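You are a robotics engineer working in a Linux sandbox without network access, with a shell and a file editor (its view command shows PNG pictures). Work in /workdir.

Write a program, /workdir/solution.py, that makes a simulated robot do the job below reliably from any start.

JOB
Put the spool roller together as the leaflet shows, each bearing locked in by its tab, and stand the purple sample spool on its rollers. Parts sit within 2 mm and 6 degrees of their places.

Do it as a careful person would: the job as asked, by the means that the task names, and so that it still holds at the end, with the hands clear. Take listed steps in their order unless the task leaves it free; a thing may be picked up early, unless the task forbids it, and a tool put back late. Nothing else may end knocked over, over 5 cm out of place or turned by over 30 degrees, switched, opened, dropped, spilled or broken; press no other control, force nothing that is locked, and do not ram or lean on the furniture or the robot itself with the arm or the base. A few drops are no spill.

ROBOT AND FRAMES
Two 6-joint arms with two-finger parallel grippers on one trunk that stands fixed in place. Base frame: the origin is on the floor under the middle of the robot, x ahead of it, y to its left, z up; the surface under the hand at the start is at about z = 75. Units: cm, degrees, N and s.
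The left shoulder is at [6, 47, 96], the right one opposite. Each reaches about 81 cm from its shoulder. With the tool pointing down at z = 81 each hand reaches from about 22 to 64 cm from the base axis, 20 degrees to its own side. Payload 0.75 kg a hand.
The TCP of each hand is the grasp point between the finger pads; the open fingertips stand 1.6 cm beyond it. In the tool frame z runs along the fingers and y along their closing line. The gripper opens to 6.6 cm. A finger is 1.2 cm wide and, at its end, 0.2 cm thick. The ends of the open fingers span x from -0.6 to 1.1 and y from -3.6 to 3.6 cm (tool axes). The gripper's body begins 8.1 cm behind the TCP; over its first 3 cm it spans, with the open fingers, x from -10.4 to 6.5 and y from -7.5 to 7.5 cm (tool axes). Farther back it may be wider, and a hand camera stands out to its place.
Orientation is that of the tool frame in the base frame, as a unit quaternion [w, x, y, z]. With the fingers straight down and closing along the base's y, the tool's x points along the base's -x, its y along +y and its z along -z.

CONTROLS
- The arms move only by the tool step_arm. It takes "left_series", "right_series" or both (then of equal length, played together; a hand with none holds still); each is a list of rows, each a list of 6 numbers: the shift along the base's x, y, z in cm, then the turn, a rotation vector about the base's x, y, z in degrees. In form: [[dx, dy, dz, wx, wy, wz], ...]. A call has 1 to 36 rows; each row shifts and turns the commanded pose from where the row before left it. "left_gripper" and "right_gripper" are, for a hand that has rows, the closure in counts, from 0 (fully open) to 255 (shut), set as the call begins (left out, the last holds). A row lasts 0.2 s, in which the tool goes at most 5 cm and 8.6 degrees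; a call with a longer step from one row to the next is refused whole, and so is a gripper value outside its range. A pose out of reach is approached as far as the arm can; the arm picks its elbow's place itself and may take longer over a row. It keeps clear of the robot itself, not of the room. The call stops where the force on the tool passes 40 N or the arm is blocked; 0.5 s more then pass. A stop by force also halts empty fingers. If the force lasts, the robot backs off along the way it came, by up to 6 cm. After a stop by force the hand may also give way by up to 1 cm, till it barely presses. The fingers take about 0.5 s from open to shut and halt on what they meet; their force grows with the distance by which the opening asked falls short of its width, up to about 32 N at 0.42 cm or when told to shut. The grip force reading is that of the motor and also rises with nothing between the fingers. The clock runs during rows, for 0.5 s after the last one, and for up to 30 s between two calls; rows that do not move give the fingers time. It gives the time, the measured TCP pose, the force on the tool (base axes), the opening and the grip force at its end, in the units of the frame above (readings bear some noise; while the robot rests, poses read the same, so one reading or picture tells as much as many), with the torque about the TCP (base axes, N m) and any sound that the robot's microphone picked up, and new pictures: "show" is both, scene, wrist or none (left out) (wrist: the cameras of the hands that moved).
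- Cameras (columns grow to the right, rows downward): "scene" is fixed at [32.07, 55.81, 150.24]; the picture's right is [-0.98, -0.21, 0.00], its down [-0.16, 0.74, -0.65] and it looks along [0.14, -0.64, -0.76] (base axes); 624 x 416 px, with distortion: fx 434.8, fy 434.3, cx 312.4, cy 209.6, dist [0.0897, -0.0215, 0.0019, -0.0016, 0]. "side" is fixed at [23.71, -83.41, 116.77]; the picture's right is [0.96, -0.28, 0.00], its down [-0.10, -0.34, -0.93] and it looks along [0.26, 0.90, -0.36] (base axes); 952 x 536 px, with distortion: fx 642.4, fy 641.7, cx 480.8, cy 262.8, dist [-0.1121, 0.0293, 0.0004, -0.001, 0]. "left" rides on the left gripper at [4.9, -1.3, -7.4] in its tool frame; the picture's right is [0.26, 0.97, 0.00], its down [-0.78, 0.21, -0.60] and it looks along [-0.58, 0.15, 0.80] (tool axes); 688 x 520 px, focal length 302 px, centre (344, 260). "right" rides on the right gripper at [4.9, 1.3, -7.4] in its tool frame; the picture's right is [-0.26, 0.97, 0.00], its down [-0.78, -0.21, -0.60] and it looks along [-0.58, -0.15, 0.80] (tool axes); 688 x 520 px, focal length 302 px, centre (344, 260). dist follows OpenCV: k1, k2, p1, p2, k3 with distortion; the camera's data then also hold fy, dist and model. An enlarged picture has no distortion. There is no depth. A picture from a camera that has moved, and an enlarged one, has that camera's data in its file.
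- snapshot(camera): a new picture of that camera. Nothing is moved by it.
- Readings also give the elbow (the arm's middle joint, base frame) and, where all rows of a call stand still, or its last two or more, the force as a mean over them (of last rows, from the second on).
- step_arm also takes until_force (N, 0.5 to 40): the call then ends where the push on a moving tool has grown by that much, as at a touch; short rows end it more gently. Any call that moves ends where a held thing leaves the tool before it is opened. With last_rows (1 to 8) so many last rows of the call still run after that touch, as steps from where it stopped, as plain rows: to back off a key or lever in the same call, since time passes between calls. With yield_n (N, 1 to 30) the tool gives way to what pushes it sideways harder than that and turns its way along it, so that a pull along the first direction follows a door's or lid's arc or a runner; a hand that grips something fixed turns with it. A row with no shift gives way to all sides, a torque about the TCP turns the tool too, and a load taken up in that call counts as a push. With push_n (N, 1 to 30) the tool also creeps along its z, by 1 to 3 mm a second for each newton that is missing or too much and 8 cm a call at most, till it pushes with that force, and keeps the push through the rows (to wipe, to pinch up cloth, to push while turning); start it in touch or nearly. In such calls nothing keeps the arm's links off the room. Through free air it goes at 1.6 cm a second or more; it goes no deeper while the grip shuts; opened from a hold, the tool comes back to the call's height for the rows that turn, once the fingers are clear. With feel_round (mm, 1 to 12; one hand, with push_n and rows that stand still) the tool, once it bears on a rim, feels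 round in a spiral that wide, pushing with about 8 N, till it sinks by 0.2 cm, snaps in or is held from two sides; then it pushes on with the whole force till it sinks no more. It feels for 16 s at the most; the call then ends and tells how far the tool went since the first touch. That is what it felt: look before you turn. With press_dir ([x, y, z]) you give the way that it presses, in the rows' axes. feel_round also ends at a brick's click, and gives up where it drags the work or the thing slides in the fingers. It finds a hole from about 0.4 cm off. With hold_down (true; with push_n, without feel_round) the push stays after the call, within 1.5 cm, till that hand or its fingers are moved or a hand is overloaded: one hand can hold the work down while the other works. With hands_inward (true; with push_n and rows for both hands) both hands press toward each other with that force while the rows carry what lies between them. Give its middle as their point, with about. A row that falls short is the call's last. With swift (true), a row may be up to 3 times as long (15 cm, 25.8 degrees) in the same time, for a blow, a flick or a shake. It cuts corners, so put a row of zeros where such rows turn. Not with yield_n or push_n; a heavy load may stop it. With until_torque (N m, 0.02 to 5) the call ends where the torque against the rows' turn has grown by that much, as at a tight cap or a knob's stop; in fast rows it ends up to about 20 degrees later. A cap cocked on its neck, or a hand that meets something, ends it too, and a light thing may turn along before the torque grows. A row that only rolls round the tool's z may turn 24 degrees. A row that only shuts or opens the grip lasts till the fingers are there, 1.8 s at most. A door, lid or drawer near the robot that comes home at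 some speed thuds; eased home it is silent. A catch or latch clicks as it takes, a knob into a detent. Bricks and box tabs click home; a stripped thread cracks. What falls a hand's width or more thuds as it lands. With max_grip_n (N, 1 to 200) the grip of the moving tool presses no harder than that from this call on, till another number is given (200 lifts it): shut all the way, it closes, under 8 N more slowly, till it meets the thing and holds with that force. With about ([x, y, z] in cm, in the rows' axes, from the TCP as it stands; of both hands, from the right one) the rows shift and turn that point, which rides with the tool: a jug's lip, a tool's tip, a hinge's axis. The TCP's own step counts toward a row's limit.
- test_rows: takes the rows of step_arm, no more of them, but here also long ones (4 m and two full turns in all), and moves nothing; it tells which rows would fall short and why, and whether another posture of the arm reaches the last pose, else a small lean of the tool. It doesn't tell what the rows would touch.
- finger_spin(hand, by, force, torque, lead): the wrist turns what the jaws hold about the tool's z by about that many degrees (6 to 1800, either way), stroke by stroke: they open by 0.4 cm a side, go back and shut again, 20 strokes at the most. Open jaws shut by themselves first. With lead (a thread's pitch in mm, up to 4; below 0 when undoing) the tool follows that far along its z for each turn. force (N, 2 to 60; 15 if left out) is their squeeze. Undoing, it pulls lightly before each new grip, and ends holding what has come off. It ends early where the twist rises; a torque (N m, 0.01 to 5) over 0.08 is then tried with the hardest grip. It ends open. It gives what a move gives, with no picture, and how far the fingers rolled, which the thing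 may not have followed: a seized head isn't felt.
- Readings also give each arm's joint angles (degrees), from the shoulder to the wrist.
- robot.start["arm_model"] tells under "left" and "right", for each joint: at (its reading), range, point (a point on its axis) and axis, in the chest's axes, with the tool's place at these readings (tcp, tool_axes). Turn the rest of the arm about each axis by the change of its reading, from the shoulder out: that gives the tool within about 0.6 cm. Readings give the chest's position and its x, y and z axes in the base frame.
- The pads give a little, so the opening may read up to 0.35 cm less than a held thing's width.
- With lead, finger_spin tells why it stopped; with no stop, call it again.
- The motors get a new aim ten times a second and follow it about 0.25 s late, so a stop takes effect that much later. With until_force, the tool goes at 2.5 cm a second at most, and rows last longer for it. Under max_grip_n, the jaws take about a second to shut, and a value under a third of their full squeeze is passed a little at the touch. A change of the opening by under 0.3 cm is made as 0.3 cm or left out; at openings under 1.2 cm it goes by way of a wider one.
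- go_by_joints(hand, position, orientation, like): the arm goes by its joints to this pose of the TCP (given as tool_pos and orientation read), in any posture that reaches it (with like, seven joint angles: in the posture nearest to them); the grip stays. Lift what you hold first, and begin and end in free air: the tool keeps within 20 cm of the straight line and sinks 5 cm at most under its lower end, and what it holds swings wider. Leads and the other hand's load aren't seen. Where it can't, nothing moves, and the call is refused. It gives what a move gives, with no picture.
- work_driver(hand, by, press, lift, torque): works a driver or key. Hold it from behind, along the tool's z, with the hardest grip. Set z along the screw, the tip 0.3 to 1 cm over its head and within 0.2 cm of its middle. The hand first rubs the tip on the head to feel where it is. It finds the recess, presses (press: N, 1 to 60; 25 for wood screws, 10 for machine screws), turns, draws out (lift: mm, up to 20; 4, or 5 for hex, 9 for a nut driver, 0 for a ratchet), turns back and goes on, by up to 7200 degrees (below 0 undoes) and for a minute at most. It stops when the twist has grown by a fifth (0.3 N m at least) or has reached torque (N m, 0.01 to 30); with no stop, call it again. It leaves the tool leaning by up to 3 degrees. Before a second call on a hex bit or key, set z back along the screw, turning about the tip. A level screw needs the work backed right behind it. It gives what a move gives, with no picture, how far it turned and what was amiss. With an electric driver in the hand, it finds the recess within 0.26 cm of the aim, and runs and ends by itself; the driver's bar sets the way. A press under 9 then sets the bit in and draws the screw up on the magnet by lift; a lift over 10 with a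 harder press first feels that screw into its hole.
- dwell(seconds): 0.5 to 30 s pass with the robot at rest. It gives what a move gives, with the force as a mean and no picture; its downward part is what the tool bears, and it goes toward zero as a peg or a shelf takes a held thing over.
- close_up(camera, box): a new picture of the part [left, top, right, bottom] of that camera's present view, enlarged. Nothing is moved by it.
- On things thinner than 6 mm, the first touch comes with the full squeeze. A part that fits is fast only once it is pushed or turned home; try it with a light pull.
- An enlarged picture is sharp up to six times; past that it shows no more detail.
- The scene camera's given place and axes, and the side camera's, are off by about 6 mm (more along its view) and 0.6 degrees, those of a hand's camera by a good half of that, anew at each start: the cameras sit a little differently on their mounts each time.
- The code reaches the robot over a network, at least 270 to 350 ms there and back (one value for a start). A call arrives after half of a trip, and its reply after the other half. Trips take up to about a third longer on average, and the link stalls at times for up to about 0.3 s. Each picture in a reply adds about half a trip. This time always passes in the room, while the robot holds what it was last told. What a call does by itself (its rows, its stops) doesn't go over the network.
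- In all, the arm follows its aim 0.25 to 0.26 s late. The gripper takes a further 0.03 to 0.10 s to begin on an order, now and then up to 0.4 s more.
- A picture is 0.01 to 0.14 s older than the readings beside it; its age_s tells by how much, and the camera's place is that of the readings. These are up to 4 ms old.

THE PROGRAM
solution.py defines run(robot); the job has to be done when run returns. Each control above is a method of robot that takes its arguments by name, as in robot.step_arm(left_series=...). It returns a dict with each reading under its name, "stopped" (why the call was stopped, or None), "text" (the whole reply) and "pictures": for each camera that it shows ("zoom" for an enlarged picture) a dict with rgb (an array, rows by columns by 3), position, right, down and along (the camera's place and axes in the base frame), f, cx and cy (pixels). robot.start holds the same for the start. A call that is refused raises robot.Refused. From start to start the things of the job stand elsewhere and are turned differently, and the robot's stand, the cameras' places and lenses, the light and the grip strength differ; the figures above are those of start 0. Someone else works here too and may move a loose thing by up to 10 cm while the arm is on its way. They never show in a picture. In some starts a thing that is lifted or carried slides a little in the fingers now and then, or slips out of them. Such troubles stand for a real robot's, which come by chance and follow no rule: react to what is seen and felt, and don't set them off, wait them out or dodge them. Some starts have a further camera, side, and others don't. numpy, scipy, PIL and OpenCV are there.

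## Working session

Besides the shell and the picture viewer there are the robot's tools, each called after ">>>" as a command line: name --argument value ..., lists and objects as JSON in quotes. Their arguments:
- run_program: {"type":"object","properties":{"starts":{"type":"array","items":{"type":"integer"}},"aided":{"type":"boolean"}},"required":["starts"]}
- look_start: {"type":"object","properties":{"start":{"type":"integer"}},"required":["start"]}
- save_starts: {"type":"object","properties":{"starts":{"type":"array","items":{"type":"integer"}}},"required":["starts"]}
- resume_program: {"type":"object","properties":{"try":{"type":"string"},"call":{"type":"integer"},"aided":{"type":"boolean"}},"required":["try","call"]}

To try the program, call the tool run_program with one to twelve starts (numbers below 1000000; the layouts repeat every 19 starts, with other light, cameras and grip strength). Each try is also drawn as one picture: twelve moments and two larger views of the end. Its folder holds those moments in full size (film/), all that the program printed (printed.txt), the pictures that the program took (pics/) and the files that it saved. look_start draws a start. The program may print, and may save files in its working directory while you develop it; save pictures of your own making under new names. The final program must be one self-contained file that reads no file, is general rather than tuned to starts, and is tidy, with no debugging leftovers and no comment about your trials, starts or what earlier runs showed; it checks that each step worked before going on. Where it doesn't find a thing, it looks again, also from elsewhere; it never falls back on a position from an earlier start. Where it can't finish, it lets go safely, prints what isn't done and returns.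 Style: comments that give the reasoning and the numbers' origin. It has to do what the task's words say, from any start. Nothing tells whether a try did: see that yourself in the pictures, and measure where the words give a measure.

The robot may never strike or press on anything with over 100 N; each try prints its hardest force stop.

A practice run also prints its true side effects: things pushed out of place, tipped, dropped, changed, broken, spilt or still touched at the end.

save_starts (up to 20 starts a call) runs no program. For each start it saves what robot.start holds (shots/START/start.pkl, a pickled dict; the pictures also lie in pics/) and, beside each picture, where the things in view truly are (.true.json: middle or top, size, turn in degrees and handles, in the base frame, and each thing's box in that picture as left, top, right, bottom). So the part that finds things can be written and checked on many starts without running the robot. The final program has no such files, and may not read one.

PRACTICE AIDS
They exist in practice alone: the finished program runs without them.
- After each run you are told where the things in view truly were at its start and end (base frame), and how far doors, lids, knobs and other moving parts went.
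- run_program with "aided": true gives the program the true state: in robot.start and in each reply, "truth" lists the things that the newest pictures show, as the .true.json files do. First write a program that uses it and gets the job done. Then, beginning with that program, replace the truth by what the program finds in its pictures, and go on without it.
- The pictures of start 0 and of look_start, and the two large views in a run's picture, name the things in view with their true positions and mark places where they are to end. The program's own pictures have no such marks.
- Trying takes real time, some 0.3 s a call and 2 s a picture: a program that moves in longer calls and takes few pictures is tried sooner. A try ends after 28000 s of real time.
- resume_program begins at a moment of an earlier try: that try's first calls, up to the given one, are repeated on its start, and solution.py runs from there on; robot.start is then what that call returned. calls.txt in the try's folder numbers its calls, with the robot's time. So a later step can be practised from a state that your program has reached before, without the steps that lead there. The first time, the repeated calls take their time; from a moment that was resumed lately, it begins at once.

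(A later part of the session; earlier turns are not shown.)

```bash
cd /workdir/dev; cat src/40_vision* src/50_kinds* src/60_calib*
```

```text
LOOSE = spread([0.5, 0.5, 0.4, 6, 6, 6])
RESTING = spread([0.5, 0.5, 0.1, 0.1, 0.1, 6])
ORANGE, GREEN, BLUE, PURPLE = (4, 32), (100, 155), (205, 247), (247, 305)


def camera_pose(raw):
    return pose(rotvec(np.array([raw['right'], raw['down'], raw['along']], float).T), raw['position'])


class View:
    """What a hand camera sees from a pose; f and centre are those of the picture, in pixels."""

    def __init__(self, camera, f=FOCAL, centre=VIEW / 2):
        self.camera, self.f, self.centre = camera, f, centre

    def project(self, points):
        p = carry(inv(self.camera), points)
        return p[..., :2] / np.maximum(p[..., 2:], 0.1) * self.f + self.centre

    def rays(self, pixels):
        flat = (np.asarray(pixels) - self.centre) / self.f
        return np.concatenate([flat, np.ones(flat.shape[:-1] + (1,))], -1) @ self.camera[:3, :3].T

    def on_level(self, pixels, z):
        rays = self.rays(pixels)
        return self.camera[:3, 3] + rays * (z - self.camera[2, 3]) / np.minimum(rays[..., 2:], -1e-3)

    def scale(self, point):
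        """Pixels a centimetre at that place."""
        return self.f / max(1.0, (point - self.camera[:3, 3]) @ self.camera[:3, 2])

    def hidden(self, points, others):
        hidden = np.zeros(len(points), bool)
        for shape, T in others:
            back = inv(T)
            hidden |= shape.hides(carry(back, self.camera[:3, 3]), carry(back, points))
        return hidden

    def outline(self, shape, T, others=(), most=2000):
        """The edge points in view, their pixels and the edges' normals in the picture."""
        points, tangents, outward = (a[::1 + len(a) // most] for a in shape.edges(carry(inv(T), self.camera[:3, 3])))
        outside, ahead, points = (carry(T, p) for p in (points + 0.03 * outward, points + 1e-3 * tangents, points))
        pixels = self.project(points)
        along = self.project(ahead) - pixels
        # An edge that points at the camera has no direction to speak of.
        seen = np.linalg.norm(along, axis=1) > 0.25e-3 * self.scale(carry(T, shape.centre))
        seen &= (pixels > 3).all(1) & (pixels < VIEW - 4).all(1)
        seen[seen] = ~self.hidden(outside[seen], [(shape, T), *others])
        return points[seen], pixels[seen], unit(along[seen])[:, ::-1] * [-1, 1]

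    def in_view(self, shape, T, others):
        """The share of the shape's outline that is in the picture and not hidden by others."""
        points, _, outward = shape.edges(carry(inv(T), self.camera[:3, 3]))
        points = carry(T, (points + 0.03 * outward)[::3])
        points = points[~self.hidden(points, [(shape, T)])]
        pixels = self.project(points)
        share = np.mean((pixels > 3).all(1) & (pixels < VIEW - 4).all(1) & ~self.hidden(points, others))
        # Seen edge on, a bearing is a mirror between two lines; its face shows well from 25 degrees on.
        return share * min(1.0, self.facing(shape, T) / 0.42)

    def facing(self, shape, T):
        """The sine of the angle under which the shape's face is seen; 1 if it shows well from all sides."""
        return 1.0 if shape.face is None else abs(T[:3, :3] @ shape.face @ unit(T[:3, 3] - self.camera[:3, 3]))


class Picture(View):
    """A hand camera's picture, with the camera's true pose and the fingers in front of it."""

    def __init__(self, raw, camera, fingers):
        super().__init__(camera, raw['f'], np.array([raw['cx'], raw['cy']]))
        self.rgb, self.fingers = raw['rgb'], fingers
        # The root evens out the contrast of edges on dark and on bright things.
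        self.image = np.sqrt(self.rgb.astype(np.float32) + 4)

    def steps(self, pixels, normals, reach, kind):
        """Places and strengths of the colour steps along each normal, within reach pixels."""
        offsets = np.arange(-reach, reach + 1.0)
        lines = pixels[:, None] + offsets[:, None] * normals[:, None] - 0.5
        along = (normals[:, ::-1] * [1, -1])[:, None]
        profile = sum(cv2.remap(self.image, (lines + k * along).astype(np.float32), None, cv2.INTER_LINEAR,
                                borderMode=cv2.BORDER_REPLICATE) for k in (-1.7, 0, 1.7)) / 3
        slope = np.linalg.norm(gaussian_filter1d(profile, 1.0, axis=1, order=1, mode='nearest'), axis=2)
        left, middle, right = slope[:, :-2], slope[:, 1:-1], slope[:, 2:]
        exact = 0.5 * (left - right) / np.minimum(left - 2 * middle + right, -1e-6)
        peak = (middle > left) & (middle >= right) & (middle > 0.07)
        strengths = np.minimum(middle, 0.8) * peak
        if kind and kind.colour in (GREEN, BLUE):
            # Where a small part's colour ends, it is the part's edge and not one behind it.
            inside = cv2.remap(self.colour(kind), lines.astype(np.float32), None, cv2.INTER_LINEAR)
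            inside = np.pad(inside, ((0, 0), (2, 2)), 'edge')
            strengths *= 1 + 1.5 * np.abs(inside[:, 6:] - inside[:, :-6])
        return offsets[1:-1] + np.clip(exact, -0.5, 0.5), strengths

    def fit(self, shape, T, cov, others=(), reach=10.0, kind=None):
        """Lay the shape's edges on the picture's, with T and cov as what is known beforehand.

        Gives the pose, what the picture tells of it (an information matrix) and the share of
        the edge points that lie on an edge.
        """
        known, prior = T, np.linalg.inv(cov)
        info, share = np.zeros((6, 6)), 0.0
        for width in np.geomspace(reach, 1.2, 2 + round(2.5 * math.log(reach))):
            points, pixels, normals = self.outline(shape, T, others)
            if len(points) < 12:
                return T, np.zeros((6, 6)), 0.0
            p = carry(inv(self.camera), points)
            pull = np.c_[normals, -(normals * p[:, :2]).sum(1) / p[:, 2]] * self.f / p[:, 2:]
            pull = pull @ self.camera[:3, :3].T
            J = np.c_[pull, np.cross(points - T[:3, 3], pull) * RAD]
            places, strengths = self.steps(pixels, normals, int(2.5 * width) + 3, kind)
            off, step, rows = apart(T, known), np.zeros(6), np.arange(len(J))
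            for _ in range(5):
                weights = strengths * np.exp(-0.5 * ((places - (J @ step)[:, None]) / width) ** 2)
                best = weights.argmax(1)
                weight, place = weights[rows, best] / width ** 2, places[rows, best]
                info = J.T @ (J * weight[:, None])
                step = np.linalg.solve(info + prior, J.T @ (weight * place) - prior @ off)
            T = nudge(T, step)
            share = np.mean((np.abs(place - J @ step) < 1.5) & (strengths[rows, best] > 0.1))
        return T, info, share

    @functools.lru_cache(8)
    def maps(self, kind, shrink):
        """How well the picture shows an edge in each of eight directions, and the kind's colour."""
        small = cv2.resize(self.image, None, fx=shrink, fy=shrink, interpolation=cv2.INTER_AREA)
        dx, dy = (cv2.Sobel(small, cv2.CV_32F, a, 1 - a) / 8 for a in (1, 0))
        maps = []
        for turn in np.arange(8) * np.pi / 8:
            across = np.linalg.norm(dx * math.cos(turn) + dy * math.sin(turn), axis=2)
            along = np.linalg.norm(dx * math.sin(turn) - dy * math.cos(turn), axis=2)
            edge = np.clip((across - 1.2 * along) / 0.35, 0, 1)
            maps.append(cv2.blur(cv2.dilate(edge, np.ones((3, 3))), (3, 3)) - 0.5 * cv2.blur(edge, (15, 15)))
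        maps.append(cv2.resize(self.colour(kind), small.shape[1::-1], interpolation=cv2.INTER_AREA))
        return np.array(maps, np.float32)

    @functools.lru_cache(8)
    def colour(self, kind):
        """Where the picture has the colour of this kind of part, from 0 to 1."""
        smooth = cv2.blur(self.rgb, (3, 3))
        hue, saturation, value = cv2.split(cv2.cvtColor(smooth, cv2.COLOR_RGB2HSV_FULL).astype(np.float32))
        if kind.colour == 'black':
            return np.float32(value < 0.55 * np.percentile(value, 85))
        if kind.colour == 'white':
            # The bench and the trays are yellowish, whatever the camera's colour cast.
            blue, bright = (smooth[..., 2] + 12.0) / (smooth[..., 1] + 12.0), value > 0.5 * np.percentile(value, 85)
            return np.float32(np.clip((blue - np.median(blue[bright])) / 0.05, 0, 1) * bright * (saturation < 90))
        if kind.colour == 'red':
            # A seal is so dark in the shade that only a lead of red over equal green and blue is left.
            red, green, blue = cv2.split(smooth.astype(np.float32))
            return np.clip((red - green - 1.5 * np.abs(green - blue) - 1) / (0.35 * red + 4), 0, 1)
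        low, high = kind.colour
        hued = ((hue * 360 / 256 - low) % 360 < high - low) & (value > 20)
        if kind.colour == ORANGE:
            # The floor of the room is orange too, but paler; a frame is that pale only in bright glare.
            return np.float32(hued * np.clip((saturation - 150 + 0.7 * np.maximum(value - 175, 0)) / 40, 0, 1))
        # Glare pales a face, so a bright one needs less saturation.
        return np.float32(hued & (saturation > 110 - 0.25 * value))

    def spots(self, kind, T, others=()):
        """The pixels at which a part at T must show its colour; a face seen under 12 degrees shows none."""
        points = carry(T, kind.spots if self.facing(kind.shape, T) > 0.2 else kind.spots[:0])
        pixels = self.project(points[~self.hidden(points, [*others] + [(kind.shape, T)] * kind.painted)])
        return pixels[((pixels > 0) & (pixels < VIEW - 1)).all(1)]

    def coloured(self, kind, T, others=(), unseen=0.0):
        x, y = self.spots(kind, T, others).astype(int).T
        return self.colour(kind)[y, x].mean() if len(x) > 2 else unseen

    def spill(self, kind, T, others):
        """How much of a band 1.5 mm outside the part's silhouette has its colour too."""
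        _, pixels, normals = self.outline(kind.shape, T, others, 300)
        width = max(3.0, 0.15 * self.scale(carry(T, kind.shape.centre)))
        band = np.vstack([pixels + width * normals, pixels - width * normals])
        band = band[((band > 0) & (band < VIEW - 1)).all(1)]
        alike = [(kind.shape, T), *self.fingers] + [body for body in others if body[0] is kind.shape]
        x, y = band[~self.hidden(self.camera[:3, 3] + 99 * self.rays(band), alike)].astype(int).T
        return self.colour(kind)[y, x].sum() / (len(x) + 1)

    def steely(self, T, others):
        """Whether a bearing at T shows both steel rings: in green they are five times as bright as the seal."""
        face = 0.37 * np.sign(T[:3, 1] @ (self.camera[:3, 3] - T[:3, 3]))
        points = np.vstack([carry(T, lift('y', polygon(0, radius, 32), face)) for radius in (0.5, 0.76, 1.01)])
        x, y = np.clip(self.project(points), 0, VIEW - 1).astype(int).T
        inner, seal, outer = cv2.blur(self.rgb, (3, 3))[y, x, 1].reshape(3, -1) + 8.0
        seen = ~self.hidden(points, others).reshape(3, -1).any(0)
        return seen.any() and np.median((np.minimum(inner, outer) / seal)[seen]) > 2

    def merit(self, kind, fit, others):
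        """How good a fit is: edges alone can't tell a face of a part from the whole of it."""
        T, _, share = fit
        return share + 0.3 * self.coloured(kind, T, others) - 0.5 * self.spill(kind, T, others)

    def search(self, kind, poses, reach, others=()):
        """These poses with scores, each shifted by up to reach cm to where edges and colour agree."""
        shape = kind.shape
        scale = self.scale(carry(poses[0], shape.centre))
        shrink = min(1.0, 1.25 ** round(math.log(kind.detail / scale, 1.25)))
        maps = self.maps(kind, shrink)
        r = math.ceil(reach * scale * shrink)
        limit = np.array(maps.shape[:0:-1]) - 1
        windows = np.lib.stride_tricks.sliding_window_view(np.pad(maps, ((0, 0), (r, r), (r, r))),
                                                           (2 * r + 1, 2 * r + 1), axis=(1, 2))
        found = []
        for T in poses:
            _, pixels, normals = self.outline(shape, T, others, 250)
            spots = self.spots(kind, T, others)
            if len(pixels) < 25:
                continue
            ways = np.round(np.arctan2(normals[:, 1], normals[:, 0]) / (np.pi / 8)).astype(int) % 8
            (x, y), (u, v) = (np.clip(p * shrink, 0, limit).astype(int).T for p in (pixels, spots))
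            score = windows[ways, y, x].sum(0) / (len(x) + 8) + 0.5 * windows[8, v, u].sum(0) / (len(u) + 1)
            shift = (np.array(np.unravel_index(score.argmax(), score.shape)[::-1]) - r) / shrink
            middle = carry(T, shape.centre)
            found.append((score.max(), shifted(T, self.on_level(self.project(middle) + shift, middle[2]) - middle)))
        return sorted(found, key=lambda f: -f[0])

    def candidates(self, kind):
        """The pixels at which such a part is likely: where its colour gathers."""
        height = TRAY_FLOOR + kind.height / 2
        scale = self.scale(self.on_level(self.centre, height))
        amount = cv2.GaussianBlur(self.colour(kind), (0, 0), min(25.0, 0.25 * kind.shape.radius * scale))
        pixels = []
        for _ in range(120):
            y, x = np.unravel_index(amount.argmax(), amount.shape)
            if amount[y, x] < kind.least_colour:
                break
            pixels.append(np.array([x, y]))
            size = kind.shape.radius * self.scale(self.on_level(pixels[-1], height))
            cv2.circle(amount, (int(x), int(y)), max(3, int(0.9 * size)), 0, -1)
        return pixels

    def best_fit(self, kind, starts, covs, others):
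        """The best fit from several poses, under each of covs: the firmest first, and that has the benefit of the doubt.

        The size of a thing tells its distance only to about 1 %.
        """
        shape, fits = kind.shape, []
        for T, (rank, cov) in itertools.product(starts, enumerate(covs)):
            fit = self.fit(shape, T, cov, others, np.clip(0.3 * self.scale(carry(T, shape.centre)), 4, 14), kind)
            fits.append((self.merit(kind, fit, others) - 0.05 * rank, fit))
        T, info, share = max(fits, key=lambda f: f[0])[1]
        sight = np.r_[carry(T, shape.centre) - self.camera[:3, 3], 0, 0, 0]
        return T, blurred(info, spread([0.01] * 3 + [0.1] * 3) + np.outer(sight, sight) * 0.01 ** 2), share

    def match(self, kind, poses, reach, others, tries=4):
        """Search round these poses and fit the best few."""
        found = [T for _, T in self.search(kind, poses, reach, self.fingers)[:tries]]
        return self.best_fit(kind, found + poses[:1], (RESTING, LOOSE), others)

    def shows(self, kind, T, share, others, view):
        """Whether a fit is to be believed: by its edges, its colour and how much of the part is in view."""
        coloured, spill = self.coloured(kind, T, others), self.spill(kind, T, others)
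        # Steel mirrors what is round it and so lacks some edges; a clean red ring makes up for that.
        ring = kind is BEARING and coloured > 0.9 and (spill < 0.05 or self.steely(T, others))
        return (share >= SURE - 0.08 * ring and self.in_view(kind.shape, T, others) >= view
                and coloured >= (0.25 if kind.painted else 0.45) and (kind.colour not in (GREEN, BLUE) or spill < 0.2))


class Kind:
    """A kind of part: its shape, its colour and the ways in which it can rest on a floor."""

    def __init__(self, name, shape, rests, colour, detail, spots=None, least_colour=0.3):
        self.name, self.shape, self.colour, self.detail = name, shape, colour, detail
        self.least_colour, self.height = least_colour, shape.high[2] - shape.low[2]
        # The colour shows at spots on the surface or, if the part is all of that colour, throughout.
        grid = np.random.default_rng(0).uniform(shape.low, shape.high, (1000, 3))
        self.inside = grid[shape.distance(grid) < -0.05][:60]
        self.painted = spots is not None
        self.spots = spots if self.painted else self.inside
        self.rests = []
        for turn, period in rests:
            points = carry(pose(turn), shape.skin)
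            self.rests.append((pose(turn, -np.r_[(rot(turn) @ shape.centre)[:2], points[:, 2].min()]), period))

    def settled(self, T, floor):
        """The pose nearest to T in which the part rests on that floor."""
        up = T[:3, :3] @ min((rest[2, :3] for rest, _ in self.rests), key=lambda up: angle(up, T[2, :3]))
        T = about(carry(T, self.shape.centre), unit(np.cross(up, UP)) * angle(up, UP)) @ T
        return shifted(T, UP * (floor - carry(T, self.shape.points)[:, 2].min()))

    def overlaps(self, T, bodies):
        """Whether the part at T would share much of its room with one of the bodies."""
        return any(np.mean(shape.distance(carry(inv(U) @ T, self.inside)) < 0) > 0.3 for shape, U in bodies)

    def poses(self, place, step=12, rests=None):
        return [pose((0, 0, yaw), place) @ rest for rest, period in self.rests[:rests] for yaw in np.arange(0, period, step)]


FRAME = Kind('frame', frame_shape(), [((0, 0, 0), 360), ((90, 0, 0), 360), ((-90, 0, 0), 360)], ORANGE, 7)
ROLLER = Kind('roller', roller_shape(), [((0, 0, 0), 180)], 'white', 9)
BEARING = Kind('bearing', bearing_shape(), [((0, 0, 0), 180), ((90, 0, 0), 1)], 'red', 18,
               np.vstack([lift('y', polygon(0, 0.76, 16), y) for y in (-0.36, 0.36)]), 0.04)
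TAB = Kind('tab', tab_shape(), [((79.3, 0, 0), 360), ((0, 0, 0), 180), ((180, 0, 0), 180)], BLUE, 12)
GUIDE = Kind('guide', guide_shape(), [((0, 0, 0), 180), ((0, 90, 0), 360), ((84, 0, 0), 360)], GREEN, 12)
SPOOL = Kind('spool', spool_shape(), [((0, 0, 0), 180), ((90, 0, 0), 1)], PURPLE, 5,
             np.vstack([lift('y', polygon(0, 5.75, 24), y) for y in (-1.4, 0, 1.4)]))
BASE = Kind('base', base_shape(), [((0, 0, 0), 360)], 'black', 6)
FRAME_HOLDER = holder_shape(5.25, 0.6, 0.3, 0.8)
TRAY, TRAY_Y = tray_shape(), 13.02
SURE = 0.7
PARTS = {FRAME: 2, SPOOL: 1, BASE: 1, TAB: 4, GUIDE: 1, ROLLER: 2, BEARING: 4}
# What is fixed on a tray: (shape, x, y), from the holder of its frame, with y toward the tray's middle.
ON_BOTH = [(FRAME_HOLDER, 0, 0), (TRAY, 0, TRAY_Y), (rails_shape(0.85, 1.25, 3.5, 0.25), 6.2, 9.02),
           *[(holder_shape(0.8, 0.37, 0.3, 0.35), x, 6.02) for x in (0, -5)],
           *[(holder_shape(1.53, 0.18, 0.3, 0.8), x, 10.82) for x in (0, -5.5)]]
FIXTURES = [[(shape, pose(at=(x * side, y, 0))) for shape, x, y in ON_BOTH + [own]]
            for side, own in ((1, (holder_shape(0.57, 0.68, 0.28, 0.67), 0, 21.02)),
                              (-1, (rails_shape(2.35, 2.85, 3.0, 0.5), 0, 21.82)))]


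def grasp_pose(point, closing, ahead, depth):
    """The tool's pose with the middle of its pads on point and its tips depth beyond that."""
    R = np.array([np.cross(closing, ahead), closing, ahead]).T
    return pose(R, point - R @ (PAD_X, 0, 1.6 - depth))


Grasp = collections.namedtuple('Grasp', 'pose width gap cost')


def fan(point, closing, width, depth, leans, cost=0.0, slacks=(0.9, 0.5), ahead=-UP, flipped=0.0):
    """Grasps on one pair of faces that lean about the closing line, the camera on either side."""
    return [Grasp(grasp_pose(np.array(point), m * closing, rot(closing * lean) @ ahead, depth), width, width + slack,
                  cost + 1.5 * i + flipped * (m < 0))
            for lean in leans for m in (1, -1) for i, slack in enumerate(slacks)]


GRASPS = {
    BASE: fan((0, 0, 1.0), Y, 6.06, 0.3, (0, -15, 15), 0, [0.54]) + fan((0, 0, 1.15), Y, 6.06, 0.25, (-30, 30, -42, 42), 0, [0.54]),
    FRAME: fan((0, 0, 4.4), Y, 1.13, 0.55, [0], 0, [1.2]) + fan((0, 0, 4.75), Y, 1.13, 0.45, (-12, 12), 0.5, [1.2])
    + [g for x in (-1.45, 1.45) for g in fan((x, 0.31, 4.5), Y, 1.76, 0.6, (-35, -20, 20, 35), 1.5, [1.2])]
    + [g for x in (-4.3, 4.3) for g in fan((x, 0, 4.7), X, 1.78, 0.35, (-45, 45), 6, [0.4])],
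    ROLLER: fan((0, 0, 0), X, 1.8, 0.45, (0, 12, 24, 36)),
    BEARING: fan((0, 0.5, 0), X, 2.2, 0.35, (-25, -32), flipped=5) + fan((0, 0.4, 0), X, 2.2, 0.25, (-45, -55), 2)
    + fan((0, 0, 0.5), Y, 0.7, 0.3, [0], 1) + fan((0, 0.15, 0), X, 2.2, 0.3, (-90, -75), 3),
    TAB: fan((0, 0, 3.1), X, 2.2, 0.35, (0, 15)) + fan((0, 0, 3.25), X, 2.2, 0.25, (30, 40, 50, 60))
    + fan((0, 0, 3.35), X, 2.2, 0.25, (75, 90, 105)) + fan((0, 0, 3.35), X, 2.2, 0.25, [116], 1, [0.9])
    + fan((0, 0, 3.0), Y, 1.2, 0.4, (0, 15, 30), 0.3)
    + [g for lean in (-35, -20, 0, 20, 35) for g in fan((0.3 * np.sign(lean), 0.17 + 0.5 * abs(math.sin(lean * RAD)), 3.0), UP, 1.2, 0, [lean], 2, [1.0], -Y)]
    + fan((0, 0, 1.8), X, 3.0, 0.2, (-15, 15), 3, ahead=-Y) + fan((0, 0, 1.8), X, 3.0, 0.05, (-30, 30, -45, 45), 3, ahead=-Y),
    GUIDE: fan((0, 0, 3.75), X, 1.0, 0.6, (0, 15, 30, 45)) + fan((0, 0, 3.6), Y, 2.0, 0.35, (0, 15, 30, 45), 1),
    SPOOL: fan((0, 0, 5.4), Y, 5.0, 0.9, (0, 15, 30, 42), 0, [1.6]),
}
FLIPS = [np.eye(4), pose((0, 0, 180))]
SPINS = [pose((0, spin, 0)) @ flip for spin in range(-180, 180, 12) for flip in FLIPS]
TURNS = {BASE: FLIPS[:1], FRAME: FLIPS[:1], ROLLER: SPINS, BEARING: SPINS, TAB: FLIPS, GUIDE: FLIPS, SPOOL: FLIPS}


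class Thing:
    """A part at pose T. Once it is built in, seat is its pose on the base."""

    def __init__(self, kind, T):
        self.kind, self.shape, self.T, self.seat = kind, kind.shape, T, None
        self.tried = []

    @property
    def centre(self):
        return carry(self.T, self.shape.centre)


def joined(kind, members):
    """Several (shape, pose) as a kind of their own, to be sought by the colour of kind."""
    group = copy.copy(kind)
    group.shape = Group(members)
    group.spots = np.vstack([np.zeros((0, 3))] + [carry(T, kind.spots) for shape, T in members if shape is kind.shape])
    return group


ERROR_SIGMAS = np.array([1.5, 1, 1, 2.5, 2.5, 2, 0.6, 0.6, 1.0, 0.4, 0.4, 0.4, 0.25, 0.25, 0.3, 0.4, 0.4, 0.4])


def swing(axes, points, place):
    """The nudges, as columns, that a degree about each of these axes gives to a thing at place."""
    return np.vstack([np.cross(axes, place - points).T * RAD, np.transpose(axes)])


class Calibration:
    """Finds both arms' errors from many views of things that stand still (least squares)."""

    def __init__(self, arms):
        self.arms = arms
        self.marks, self.views = [], []

    def add_mark(self, T):
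        """A thing whose height and tilt are known, as it rests on a floor."""
        self.marks.append([T, T])
        return len(self.marks) - 1

    def add_view(self, arm, mark, camera, T, info, slack):
        """Note a fit; mark None stands for the arm's own fingers, which belong at its tool."""
        back = np.kron(np.eye(2), camera[:3, :3])
        self.views.append((arm, arm.q.copy(), mark, inv(camera) @ T, back.T @ blurred(info, slack) @ back))

    def solve(self):
        """Gives each view's misfit, in deviations."""
        sigmas = np.r_[ERROR_SIGMAS, ERROR_SIGMAS, [9, 9, 0.03, 0.4, 0.4, 20] * len(self.marks)]
        for _ in range(4):
            off = np.concatenate([arm.errors for arm in self.arms] + [apart(*mark) for mark in self.marks])
            A, b, misfits = np.diag(sigmas ** -2.0), -off / sigmas ** 2, []
            for arm, q, mark, seen, info in self.views:
                tool, axes, points = arm.links(q + arm.errors[:6])
                tool = arm.foot @ tool
                camera = tool @ arm.mount
                T, J = camera @ seen, np.zeros((6, len(sigmas)))
                mine = J[:, 18 * self.arms.index(arm):]
                mine[:3, 12:15] = tool[:3, :3]
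                mine[:, 15:18] = swing(tool[:3, :3].T, camera[:3, 3], T[:3, 3])
                if mark is not None:
                    mine[:, :6] = swing(axes, points, T[:3, 3])
                    mine[:3, 6:9] = np.eye(3)
                    mine[:, 9:12] = swing(np.eye(3), arm.shoulder, T[:3, 3])
                    J[:, 36 + 6 * mark:42 + 6 * mark] = -np.eye(6)
                miss = apart(T, tool if mark is None else self.marks[mark][0])
                turn = np.kron(np.eye(2), camera[:3, :3])
                weight = turn @ info @ turn.T
                misfits.append(math.sqrt(max(0, miss @ weight @ miss) / 6))
                weight = weight / (1 + (misfits[-1] / 2) ** 2)
                A += J.T @ weight @ J
                b -= J.T @ weight @ miss
            step = np.linalg.solve(A, b)
            for i, arm in enumerate(self.arms):
                arm.set_errors(arm.errors + step[18 * i:18 * i + 18])
            for mark, move in zip(self.marks, step[36:].reshape(-1, 6)):
                mark[0] = nudge(mark[0], move)
        return np.array(misfits)
```

```bash
cd /workdir/dev; cat src/70_cell* src/80_plan*
```

```text
class Failed(Exception):
    """A step did not work."""


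class Bench:
    """Both arms and what is known of the things on the bench: moving, looking and finding."""

    def __init__(self, robot):
        self.robot = robot
        self.arms = self.left, self.right = Arm(robot, 'left'), Arm(robot, 'right')
        self.things, self.trays, self.walls = [], [], [(TRUNK, np.eye(4))]

    def all(self, kind):
        return [thing for thing in self.things if thing.kind is kind]

    def other(self, arm):
        return self.right if arm is self.left else self.left

    def bodies(self, *without):
        skip = [*without] + [arm.held for arm in self.arms]
        fixtures = [(shape, tray @ T) for tray, members in zip(self.trays, FIXTURES) for shape, T in members]
        return [(t.shape, t.T) for t in self.things if t not in skip] + fixtures + self.walls

    def floor(self, point, kind):
        """The height of what lies under such a part at a point: the base, a tray, or else the bench."""
        if kind is not BASE and any(np.abs(carry(inv(base.T), point)[:2]).max() < 6.5 for base in self.all(BASE)):
            return TABLE + BASE_TOP
        inside = [np.abs(carry(inv(tray), point)[:2] - (0, TRAY_Y)) < (10, 16.5) for tray in self.trays]
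        return TRAY_FLOOR if not self.trays or np.all(inside, axis=1).any() else TABLE

    def front(self):
        """The trays' near edge; the bench ends 2 cm before it."""
        return min([tray[0, 3] for tray in self.trays] or [23]) - 10.2

    def travel(self, arm, goal, alone=True):
        """Go up, across by the joints and down to goal, no higher than clearance needs; an empty hand opens."""
        other = self.other(arm)
        if alone and norm(other.tool[:2, 3] - goal[:2, 3]) < 45:
            self.park(other)
        start, others = arm.tool, self.bodies() + other.body(other.tool, other.gap)
        gap, ways = arm.gap if arm.held else OPEN, []
        for height in min(start[2, 3], goal[2, 3]) + np.array([0, 2, 4, 7, 10, 14, 19, 25]):
            high_start, high_goal = (shifted(T, UP * max(0, height - T[2, 3])) for T in (start, goal))
            a, b = arm.joints_for(high_start), arm.joints_for(high_goal)
            n = math.ceil(max(np.abs(b - a).max() / 8, norm(high_goal[:3, 3] - high_start[:3, 3]) / 2, 1))
            path = arm.line(high_start) if high_start[2, 3] > start[2, 3] else []
            path += [a + (b - a) * (i + 1) / n for i in range(n)]
            path += arm.line(goal, high_goal) if high_goal[2, 3] > goal[2, 3] else []
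            short = 0.0
            for T in map(arm.tool_at, path):
                # The arm trails its aim by a good centimetre at speed; near the ends it is slow.
                wanted = min(1.5, 0.3 * norm(T[:3, 3] - start[:3, 3]), 0.3 * norm(T[:3, 3] - goal[:3, 3]))
                short += wanted - clearance(arm.body(T, gap), others, wanted) if wanted > 0.1 else 0
            ways.append((short, path))
            if short < 0.01:
                break
        arm.follow(min(ways, key=lambda way: way[0])[1], 3.0 if arm.held else 4.0, rest=3, gap=None if arm.held else OPEN)

    def park(self, arm):
        goal = pose(DOWN, (27, 36 * arm.side, 103))
        if norm(arm.tool[:3, 3] - goal[:3, 3]) > 3:
            self.travel(arm, goal, alone=False)

    def view(self, arm, target, way, distance):
        """Bring the camera to about that way from target, which then shows just past the fingertips.

        Gives False if the arm can't.
        """
        eye = arm.mount[:3, 3]
        line = unit(np.array([PAD_X, 0, 6.0]) - eye)
        poses = []
        for yaw, pitch, roll in itertools.product(range(-180, 180, 20), range(-30, 51, 10), (-25, 0, 25)):
            R = rot((0, 0, yaw)) @ rot((0, -pitch, 0)) @ rot((roll, 0, 0)) @ DOWN
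            T = pose(R, target - R @ (eye + line * distance))
            off = angle(-R @ line, way)
            if off < 35 and T[2, 3] > TABLE + 10:
                poses.append((off + 0.1 * abs(roll) + 0.04 * np.abs(arm.joints_for(T) - arm.q).max(), T))
        others = self.bodies()
        for _, T in sorted(poses, key=lambda p: p[0]):
            if arm.room(T) > 2 and clearance(arm.body(T, OPEN), others, 3) >= 3:
                self.travel(arm, T)
                return True
        return False

    def blockers(self, arm, picture, *without):
        """What may hide a thing from this arm's camera."""
        other = self.other(arm)
        return picture.fingers + self.bodies(*without) + other.body(other.tool, other.gap)

    def rested(self, kind, picture, fit, others):
        """A pose seen, made exact by the floor that the part rests on, unless it leans on something."""
        T, info, share = fit
        middle = carry(T, kind.shape.centre)
        resting = kind.settled(T, self.floor(middle, kind))
        fused, misfit = fuse(resting, spread([2, 2, 0.07, 1, 1, 20]), T, info)
        if misfit < 4:
            return fused
        low = carry(resting, kind.shape.centre)
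        resting = shifted(resting, picture.on_level(picture.project(middle), low[2]) - low)
        fitted, _, fitting = picture.fit(kind.shape, resting, spread([0.3, 0.3, 0.003, 0.1, 0.1, 5]), others, 6, kind)
        as_good = fitting > share - 0.08 and picture.shows(kind, fitted, fitting, others, 0.35) and not kind.overlaps(fitted, others)
        return fitted if as_good or middle[2] < low[2] - 0.5 else T

    def look(self, arm, thing, reach, picture=None):
        """Find a loose thing again within reach of where it was, from where the arm is."""
        kind = thing.kind
        picture = picture or arm.picture(thing.centre, kind.shape.radius + 0.3 + reach)
        others = self.blockers(arm, picture, thing)
        guesses = [about(thing.centre, (0, 0, yaw)) @ T for yaw in (0, -10, 10)
                   for T in (thing.T, kind.settled(thing.T, self.floor(thing.centre, kind)))]
        T, _, share = fit = picture.match(kind, guesses, reach, others)
        if not picture.shows(kind, T, share, others, 0.35):
            return False
        thing.T = self.rested(kind, picture, fit, others)
        return True

    def look_round(self, arm, thing):
        """Find a thing again, and its tray and neighbours, which the fingers have to pass."""
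        picture = arm.picture(thing.centre, thing.shape.radius + 4)
        for i, members in enumerate(FIXTURES):
            if norm(carry(self.trays[i], (0, TRAY_Y, 0)) - thing.centre) < 15:
                holders = joined(TAB, [member for member in members if member[0] is not TRAY])
                others = picture.fingers + [(t.shape, t.T) for t in self.things]
                T, info, share = picture.match(holders, self.trays[i:i + 1], 0.8, others, 1)
                if share > 0.6:
                    self.trays[i] = level(fuse(self.trays[i], spread([0.4, 0.4, 0.05, 0.3, 0.3, 1]), T, info)[0], TRAY_FLOOR)
        for near in self.things:
            if near is not thing and near.seat is None and norm(near.centre - thing.centre) < thing.shape.radius + near.shape.radius + 2:
                self.look(arm, near, 0.8, picture)
        return self.look(arm, thing, 1.2)

    def vantage(self, arm, T, shape, U, enough, *without):
        """T, or a pose beside it, from which the camera sees enough of a shape at U past fingers and load."""
        other, gap, seen = self.other(arm), arm.gap if arm.held else OPEN, []
        others = self.bodies() + other.body(other.tool, other.gap)
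        for by in [(0, 0, 0)] + [(*p, r / 3) for r in (3, 6, 9) for p in polygon(0, r, 8)]:
            V = shifted(T, by)
            if not seen or (arm.room(V) > 0 and clearance(arm.body(V, gap), others, 0.7) >= 0.7):
                hiding = arm.fingers(V, gap) + arm.load(V) + self.bodies(*without)
                seen.append((View(V @ arm.mount).in_view(shape, U, hiding), V))
                if seen[-1][0] > enough:
                    break
        return max(seen, key=lambda s: s[0])[1]

    def recognise(self, arm, kind, poses, reach):
        """Take an enlarged picture of a likely place, and note the part if it is there."""
        picture = arm.picture(carry(poses[0], kind.shape.centre), kind.shape.radius + reach)
        others = self.blockers(arm, picture)
        T, _, share = fit = picture.match(kind, poses, reach, others)
        if kind is BASE and share > 0.6:
            # Only the square hole tells the base's two ends apart.
            T, _, share = fit = picture.best_fit(kind, [T @ pose((0, 0, a)) for a in (0, 90, 180, 270)], [LOOSE], others)
        if not picture.shows(kind, T, share, others, 0.55 if kind is BEARING else 0.65):
            return None
        # The floor of the room can pass for a seal or a frame, but its colour does not end at the outline.
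        spill = picture.spill(kind, T, others)
        if (kind is BEARING and spill > 0.28) or (kind is FRAME and spill > 0.2 and share < 0.85):
            return None
        T = self.rested(kind, picture, fit, others) if self.trays else T
        # A part that lines up with a known one of its kind is that one, seen again.
        beyond = 2 * carry(T, kind.inside) - picture.camera[:3, 3]
        if (picture.hidden(beyond, [(t.shape, t.T) for t in self.all(kind)]).mean() > 0.35
                or kind.overlaps(T, [(t.shape, t.T) for t in self.things])):
            return None
        self.things.append(Thing(kind, T))
        return self.things[-1]

    def scan(self, arm, target, kinds, radius=13):
        """Look for the missing parts of these kinds in a picture round target."""
        picture = arm.picture(target, radius)
        hands = self.blockers(arm, picture, *self.things)
        # The trays are found by the frames, which stand upright in their holders till they are taken.
        rests = None if self.trays else 1
        for kind in self.missing(kinds):
            for pixel in picture.candidates(kind):
                floor = self.floor(picture.on_level(pixel, TABLE + BASE_TOP + kind.height / 2), kind)
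                middle = picture.on_level(pixel, floor + kind.height / 2)
                # The floor of the room, in front of the bench, is reddish too.
                if (not self.missing([kind]) or middle[0] < self.front() - 2 or norm((middle - target)[:2]) > radius
                        or picture.hidden(middle[None], [(t.shape, t.T) for t in self.things] + hands)[0]):
                    continue
                others = self.blockers(arm, picture)
                T, _, share = picture.match(kind, kind.poses((*middle[:2], floor), 12, rests), 0.6 * kind.shape.radius + 0.4, others)
                if (share > 0.55 and picture.in_view(kind.shape, T, others) > 0.3
                        and picture.coloured(kind, T, others) > (0.1 if kind.painted else 0.45)):
                    poses = kind.poses((*carry(T, kind.shape.centre)[:2], floor), 12, rests)
                    self.recognise(arm, kind, [T] + poses, 0.3 * kind.shape.radius + 0.5)

    def missing(self, kinds=PARTS):
        return [kind for kind in kinds if len(self.all(kind)) < PARTS[kind]]

    def hunt(self, kinds, targets, radius=13, distance=30, rounds=4):
        """Look at these places, from a new side in each round, till no part of these kinds is missing."""
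        for turn, target in itertools.product(range(rounds), targets):
            if not self.missing(kinds):
                break
            for arm in sorted(self.arms, key=lambda arm: (bool(arm.held), norm(target - arm.shoulder))):
                if self.view(arm, target, arm.sight(target, (-45, 135, 10, 80)[turn], 25), distance):
                    self.scan(arm, target, kinds, radius)
                    break
        return not self.missing(kinds)

    def find_again(self, thing):
        """Hunt for a thing that is not where it was: there first, then in wider and wider rings."""
        self.things.remove(thing)
        middle, known = np.r_[thing.centre[:2], TABLE + 1], list(self.things)
        for radius, count in ((0, 1), (9, 4), (20, 8)):
            targets = [np.maximum(middle + np.r_[p, 0], (self.front() + 4, -99, 0)) for p in polygon(0, radius, count)]
            if self.hunt([thing.kind], targets, rounds=2):
                found = min((t for t in self.things if t not in known), key=lambda t: norm(t.centre - middle))
                thing.T = found.T
                self.things[self.things.index(found)] = thing
                return
        raise Failed(f'a {thing.kind.name} is not to be found')

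    def calibrate(self):
        """Find the two frames, and from many views of them what each arm's readings are off by."""
        targets = [np.array([x, y, TABLE + 3.0]) for x, y in ((42, 14), (42, -18), (50, 0), (34, 0), (42, 28), (42, -32))]
        if not self.hunt([FRAME], targets, radius=22, distance=40):
            raise Failed('the two side frames are not to be found')
        frames = sorted(self.all(FRAME), key=lambda frame: -frame.centre[1])
        calibration, marks = Calibration(self.arms), {}
        # Eight views with the hand turned and tilted in all ways fix an arm's errors; a view of
        # the other arm's frame then puts both arms into the same world.
        own = ((0, 30, 24), (50, 20, 19), (100, 40, 26), (75, 5, 22), (30, 50, 24), (-20, 10, 30), (-70, 25, 22), (-120, 10, 20))
        for arm, frame, views in ((self.left, frames[0], own), (self.right, frames[1], own),
                                  (self.right, frames[0], ((0, 35, 36), (-30, 40, 40))),
                                  (self.left, frames[1], ((0, 35, 36), (-30, 40, 40)))):
            good = 0
            for turn, tilt, distance in views * 2:
                if good == len(views):
                    break
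                if not self.view(arm, frame.centre, arm.sight(frame.centre, -turn, tilt), distance):
                    continue
                reach = 3.5 if good < 2 else 1.2
                picture = arm.picture(frame.centre, 5.3 + reach)
                others = picture.fingers + [(FRAME_HOLDER, frame.T)] * (good >= 2)
                turned = [about(frame.centre, (0, 0, yaw)) @ frame.T for yaw in (-10, -5, 0, 5, 10)]
                T, _, share = picture.match(FRAME, turned, reach, picture.fingers, 3)
                T, info, share = picture.fit(FRAME.shape, T, spread([1, 1, 1, 4, 4, 4]),
                                             picture.fingers + [(FRAME_HOLDER, T)], 5)
                if share < SURE:
                    before = frame.centre
                    self.find_again(frame)
                    if norm(frame.centre - before) > (4 if good < 2 else 1):
                        marks.pop(frame, None)
                    continue
                if frame not in marks:
                    marks[frame] = calibration.add_mark(FRAME.settled(T, TRAY_FLOOR))
                calibration.add_view(arm, marks[frame], picture.camera, T, info, spread([0.015] * 3 + [0.08] * 3))
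                calibration.solve()
                for thing, mark in marks.items():
                    thing.T = calibration.marks[mark][0]
                good += 1
                if views is own and good in (6, 8):
                    self.view_fingers(arm, calibration, 3.0 if good == 6 else OPEN)
            if good < len(views) // 2:
                raise Failed(f'the {arm.name} camera has too few good views of a frame')
        self.trays = [level(frame.T, TRAY_FLOOR) for frame in frames]
        self.walls.append((CLUTTER, pose(at=(max(tray[0, 3] for tray in self.trays), 0, 0))))

    def view_fingers(self, arm, calibration, gap):
        """The fingertips in the picture tell where the camera sits on the hand."""
        if gap < OPEN:
            arm.grip(gap)
        picture = arm.picture(carry(arm.tool, (0.3, 0, 0.6)), max(2.4, 0.375 * gap + 1))
        T, info, share = picture.fit(fingertips_shape(arm.gap), arm.tool, spread([0.15] * 3 + [0.4] * 3), reach=12)
        if share > 0.8:
            calibration.add_view(arm, None, picture.camera, T, info, spread([0.01, 0.01, 0.03, 0.4, 0.4, 0.4]))
            calibration.solve()

    def survey(self):
        """Find all parts that are missing: on the trays, and the base between them."""
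        between = (self.trays[0][:3, 3] + self.trays[1][:3, 3]) / 2
        for tray in self.trays[::-1]:
            self.hunt(PARTS, [carry(tray, (0, y, 1)) for y in (21, 9)], rounds=1)
        self.hunt([BASE], [between + (x, y, 1) for x, y in ((6, 0), (14, 0), (6, 7), (6, -7))], 18, 34)
        targets = [carry(tray, (0, y, 1)) for tray in self.trays[::-1] for y in (10, 22)]
        if not self.hunt(PARTS, targets):
            self.hunt(PARTS, [t + (x, 0, 0) for t in [between] + targets for x in (-9, 9)], rounds=2)
        if self.missing():
            raise Failed('not to be found: ' + ', '.join(kind.name for kind in self.missing()))


HOVER = 7.0
BARRED = 100.0


def strain(arm, T):
    """How awkward a tool pose is: by its lean, the camera's slant and the room that the joints have left."""
    lean = angle(T[:3, 2], -UP)
    room = min(arm.room(T), arm.room(shifted(T, 4 * UP)), 4 * (62 - lean)) if lean < 67 else -99
    if room < 0:
        return BARRED * (1 - room / 8)
    slant = angle(T[:3, :3] @ ((PAD_X, 0, 2) - arm.mount[:3, 3]), -UP)
    return (lean / 30) ** 2 + max(0, slant - 50) / 15 + 0.3 * max(0, 10 - room) - 0.02 * arm.side * T[1, 3] + 1


def crowding(arm, T, gap, others):
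    """A cost for how near the hand comes to other things at T, and where it hovers behind that."""
    cost, back = 0.0, back_off(T, HOVER)
    for bodies, least, wanted in ((arm.fingers(T, gap), 0.04, 0.35), (arm.bulk(T), 0.3, 1.3),
                                  (arm.fingers(back, OPEN) + arm.bulk(back), 0.3, 1.0)):
        room = clearance(bodies, others, wanted)
        if room < least:
            return BARRED * (1 + (least - room) / (least + 0.12))
        cost += 3 * ((wanted - room) / (wanted - least)) ** 2
    return cost


def best_stance(arm, kind, poses, grasp, others, limit=BARRED):
    """The cheapest way under limit to have a grasp on a part at one of the poses: (cost, index, turn)."""
    found = [(strain(arm, T @ turn @ grasp.pose), i, turn) for i, T in enumerate(poses) for turn in TURNS[kind]
             if T[2, :3] @ turn[:3, :3] @ grasp.pose[:3, 2] < -0.45]
    best = (limit, None, None)
    for cost, i, turn in sorted(found, key=lambda f: f[0]):
        if cost >= best[0]:
            break
        cost += crowding(arm, poses[i] @ turn @ grasp.pose, grasp.gap, others)
        if cost < best[0]:
            best = (cost, i, turn)
    return best


Plan = collections.namedtuple('Plan', 'cost arm thing grasp')


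def takes(bench, things, arms=None):
    """All ways to take one of the things, the cheapest first."""
    found = []
    for thing, arm in itertools.product(things, arms or bench.arms):
        others = bench.bodies(thing)
        for grasp in GRASPS[thing.kind]:
            cost, _, turn = best_stance(arm, thing.kind, [thing.T], grasp, others)
            if turn is not None:
                T = thing.T @ turn @ grasp.pose
                # What has been tried on this thing before, and so did not serve, comes last.
                cost += 3 * sum(norm(apart(T, tried)[3:]) < 10 for tried in thing.tried)
                cost += grasp.cost + 0.003 * np.abs(arm.joints_for(T) - arm.q).max()
                found.append(Plan(cost, arm, thing, grasp._replace(pose=turn @ grasp.pose)))
    return sorted(found, key=lambda take: take.cost)


def best_plan(bench, options, goals):
    """The cheapest of these ways to take a thing with which it can be put at one of the goals, or None."""
    best, limit = None, BARRED
    for take in options:
        if take.cost >= limit:
            break
        cost, i, _ = best_stance(take.arm, take.thing.kind, goals, take.grasp, bench.bodies(take.thing), limit - take.cost)
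        if i is not None:
            limit = take.cost + cost
            best = take._replace(cost=limit)
    return best


def free_spots(bench, thing):
    """Poses in which the thing could lie clear of all else: on the trays, or on the bench between them."""
    middle = (bench.trays[0][:3, 3] + bench.trays[1][:3, 3]) / 2
    places = [carry(tray, (x, y, 0)) for y in (3.1, 15) for x in (0, -3, 3, -6, 6) for tray in bench.trays[::-1]]
    places += [np.r_[middle[:2] + (x, y), TABLE] for x in (-2, -5, 2, 6, 10) for y in (-8.8, 8.8, 0, -3, 3)]
    others, front = bench.bodies(thing), bench.front()
    # A tab would topple off its blade or its head.
    rests = 1 if thing.kind is TAB else None
    return [T for place in places for T in thing.kind.poses(place, 30, rests) if carry(T, thing.shape.skin)[:, 0].min() > front
            and clearance([(thing.shape, shifted(T, 0.45 * UP))], others, 0.4) >= 0.4]


def relay_plan(bench, things, goals):
    """Where no grasp suits both ends: a way to put a thing down so that one does, as (plan, spot)."""
    found = []
    for thing in things:
        options, now = takes(bench, [thing])[:12], thing.T
        for spot in free_spots(bench, thing) if options else []:
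            first = best_plan(bench, options, [spot])
            thing.T = spot
            second = first and best_plan(bench, takes(bench, [thing]), goals)
            thing.T = now
            if second:
                found.append((first._replace(cost=first.cost + second.cost), spot))
            if len(found) >= 5:
                break
        if found:
            return min(found, key=lambda f: f[0].cost)
    return None, None


class Place:
    """Where a part belongs, in the base's axes; its anchors are the places of the parts that hold it."""

    def __init__(self, kind, T, anchors):
        self.kind, self.T, self.anchors, self.thing = kind, T, anchors, None

    @property
    def out(self):
        """How far out from the middle of its frame a bearing sits."""
        return CRADLE_Y + (inv(self.T) @ self.thing.seat)[1, 3]

    @property
    def home(self):
        return self.kind is not BEARING or self.out < BEARING_Y + 0.06


CRADLE_Y, BEARING_Y, RAILS_Y, TAB_Y, TAB_Z = 1.45, 0.2, 1.19, 0.75, 2.8


def leaflet(base):
    """The places of all parts, in the leaflet's order and in the groups that are built together."""
    frames = [Place(FRAME, flip @ pose(at=(0, SLOT_Y, SLOT_FLOOR)), [base]) for flip in FLIPS]
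    rollers = [Place(ROLLER, pose(at=(x, 0, SLOT_FLOOR + SEAT_Z)), frames) for x in (-SEAT_X, SEAT_X)]
    bearings = [[Place(BEARING, frame.T @ pose(at=(m * x, CRADLE_Y, SEAT_Z)), [frame]) for frame, m in zip(frames, (1, -1))]
                for x in (-SEAT_X, SEAT_X)]
    tabs = [Place(TAB, frame.T @ pose(at=(x, TAB_Y, TAB_Z)), [frame]) for frame in frames for x in (-SEAT_X, SEAT_X)]
    guide = Place(GUIDE, pose(at=(HOLE_X, 0, SLOT_FLOOR)), [base])
    spool = Place(SPOOL, pose(at=(0, 0, SLOT_FLOOR + SEAT_Z + math.sqrt((6.47 + 0.9) ** 2 - SEAT_X ** 2))), frames + rollers)
    return [frames, rollers, *bearings, tabs, [guide], [spool]]
```

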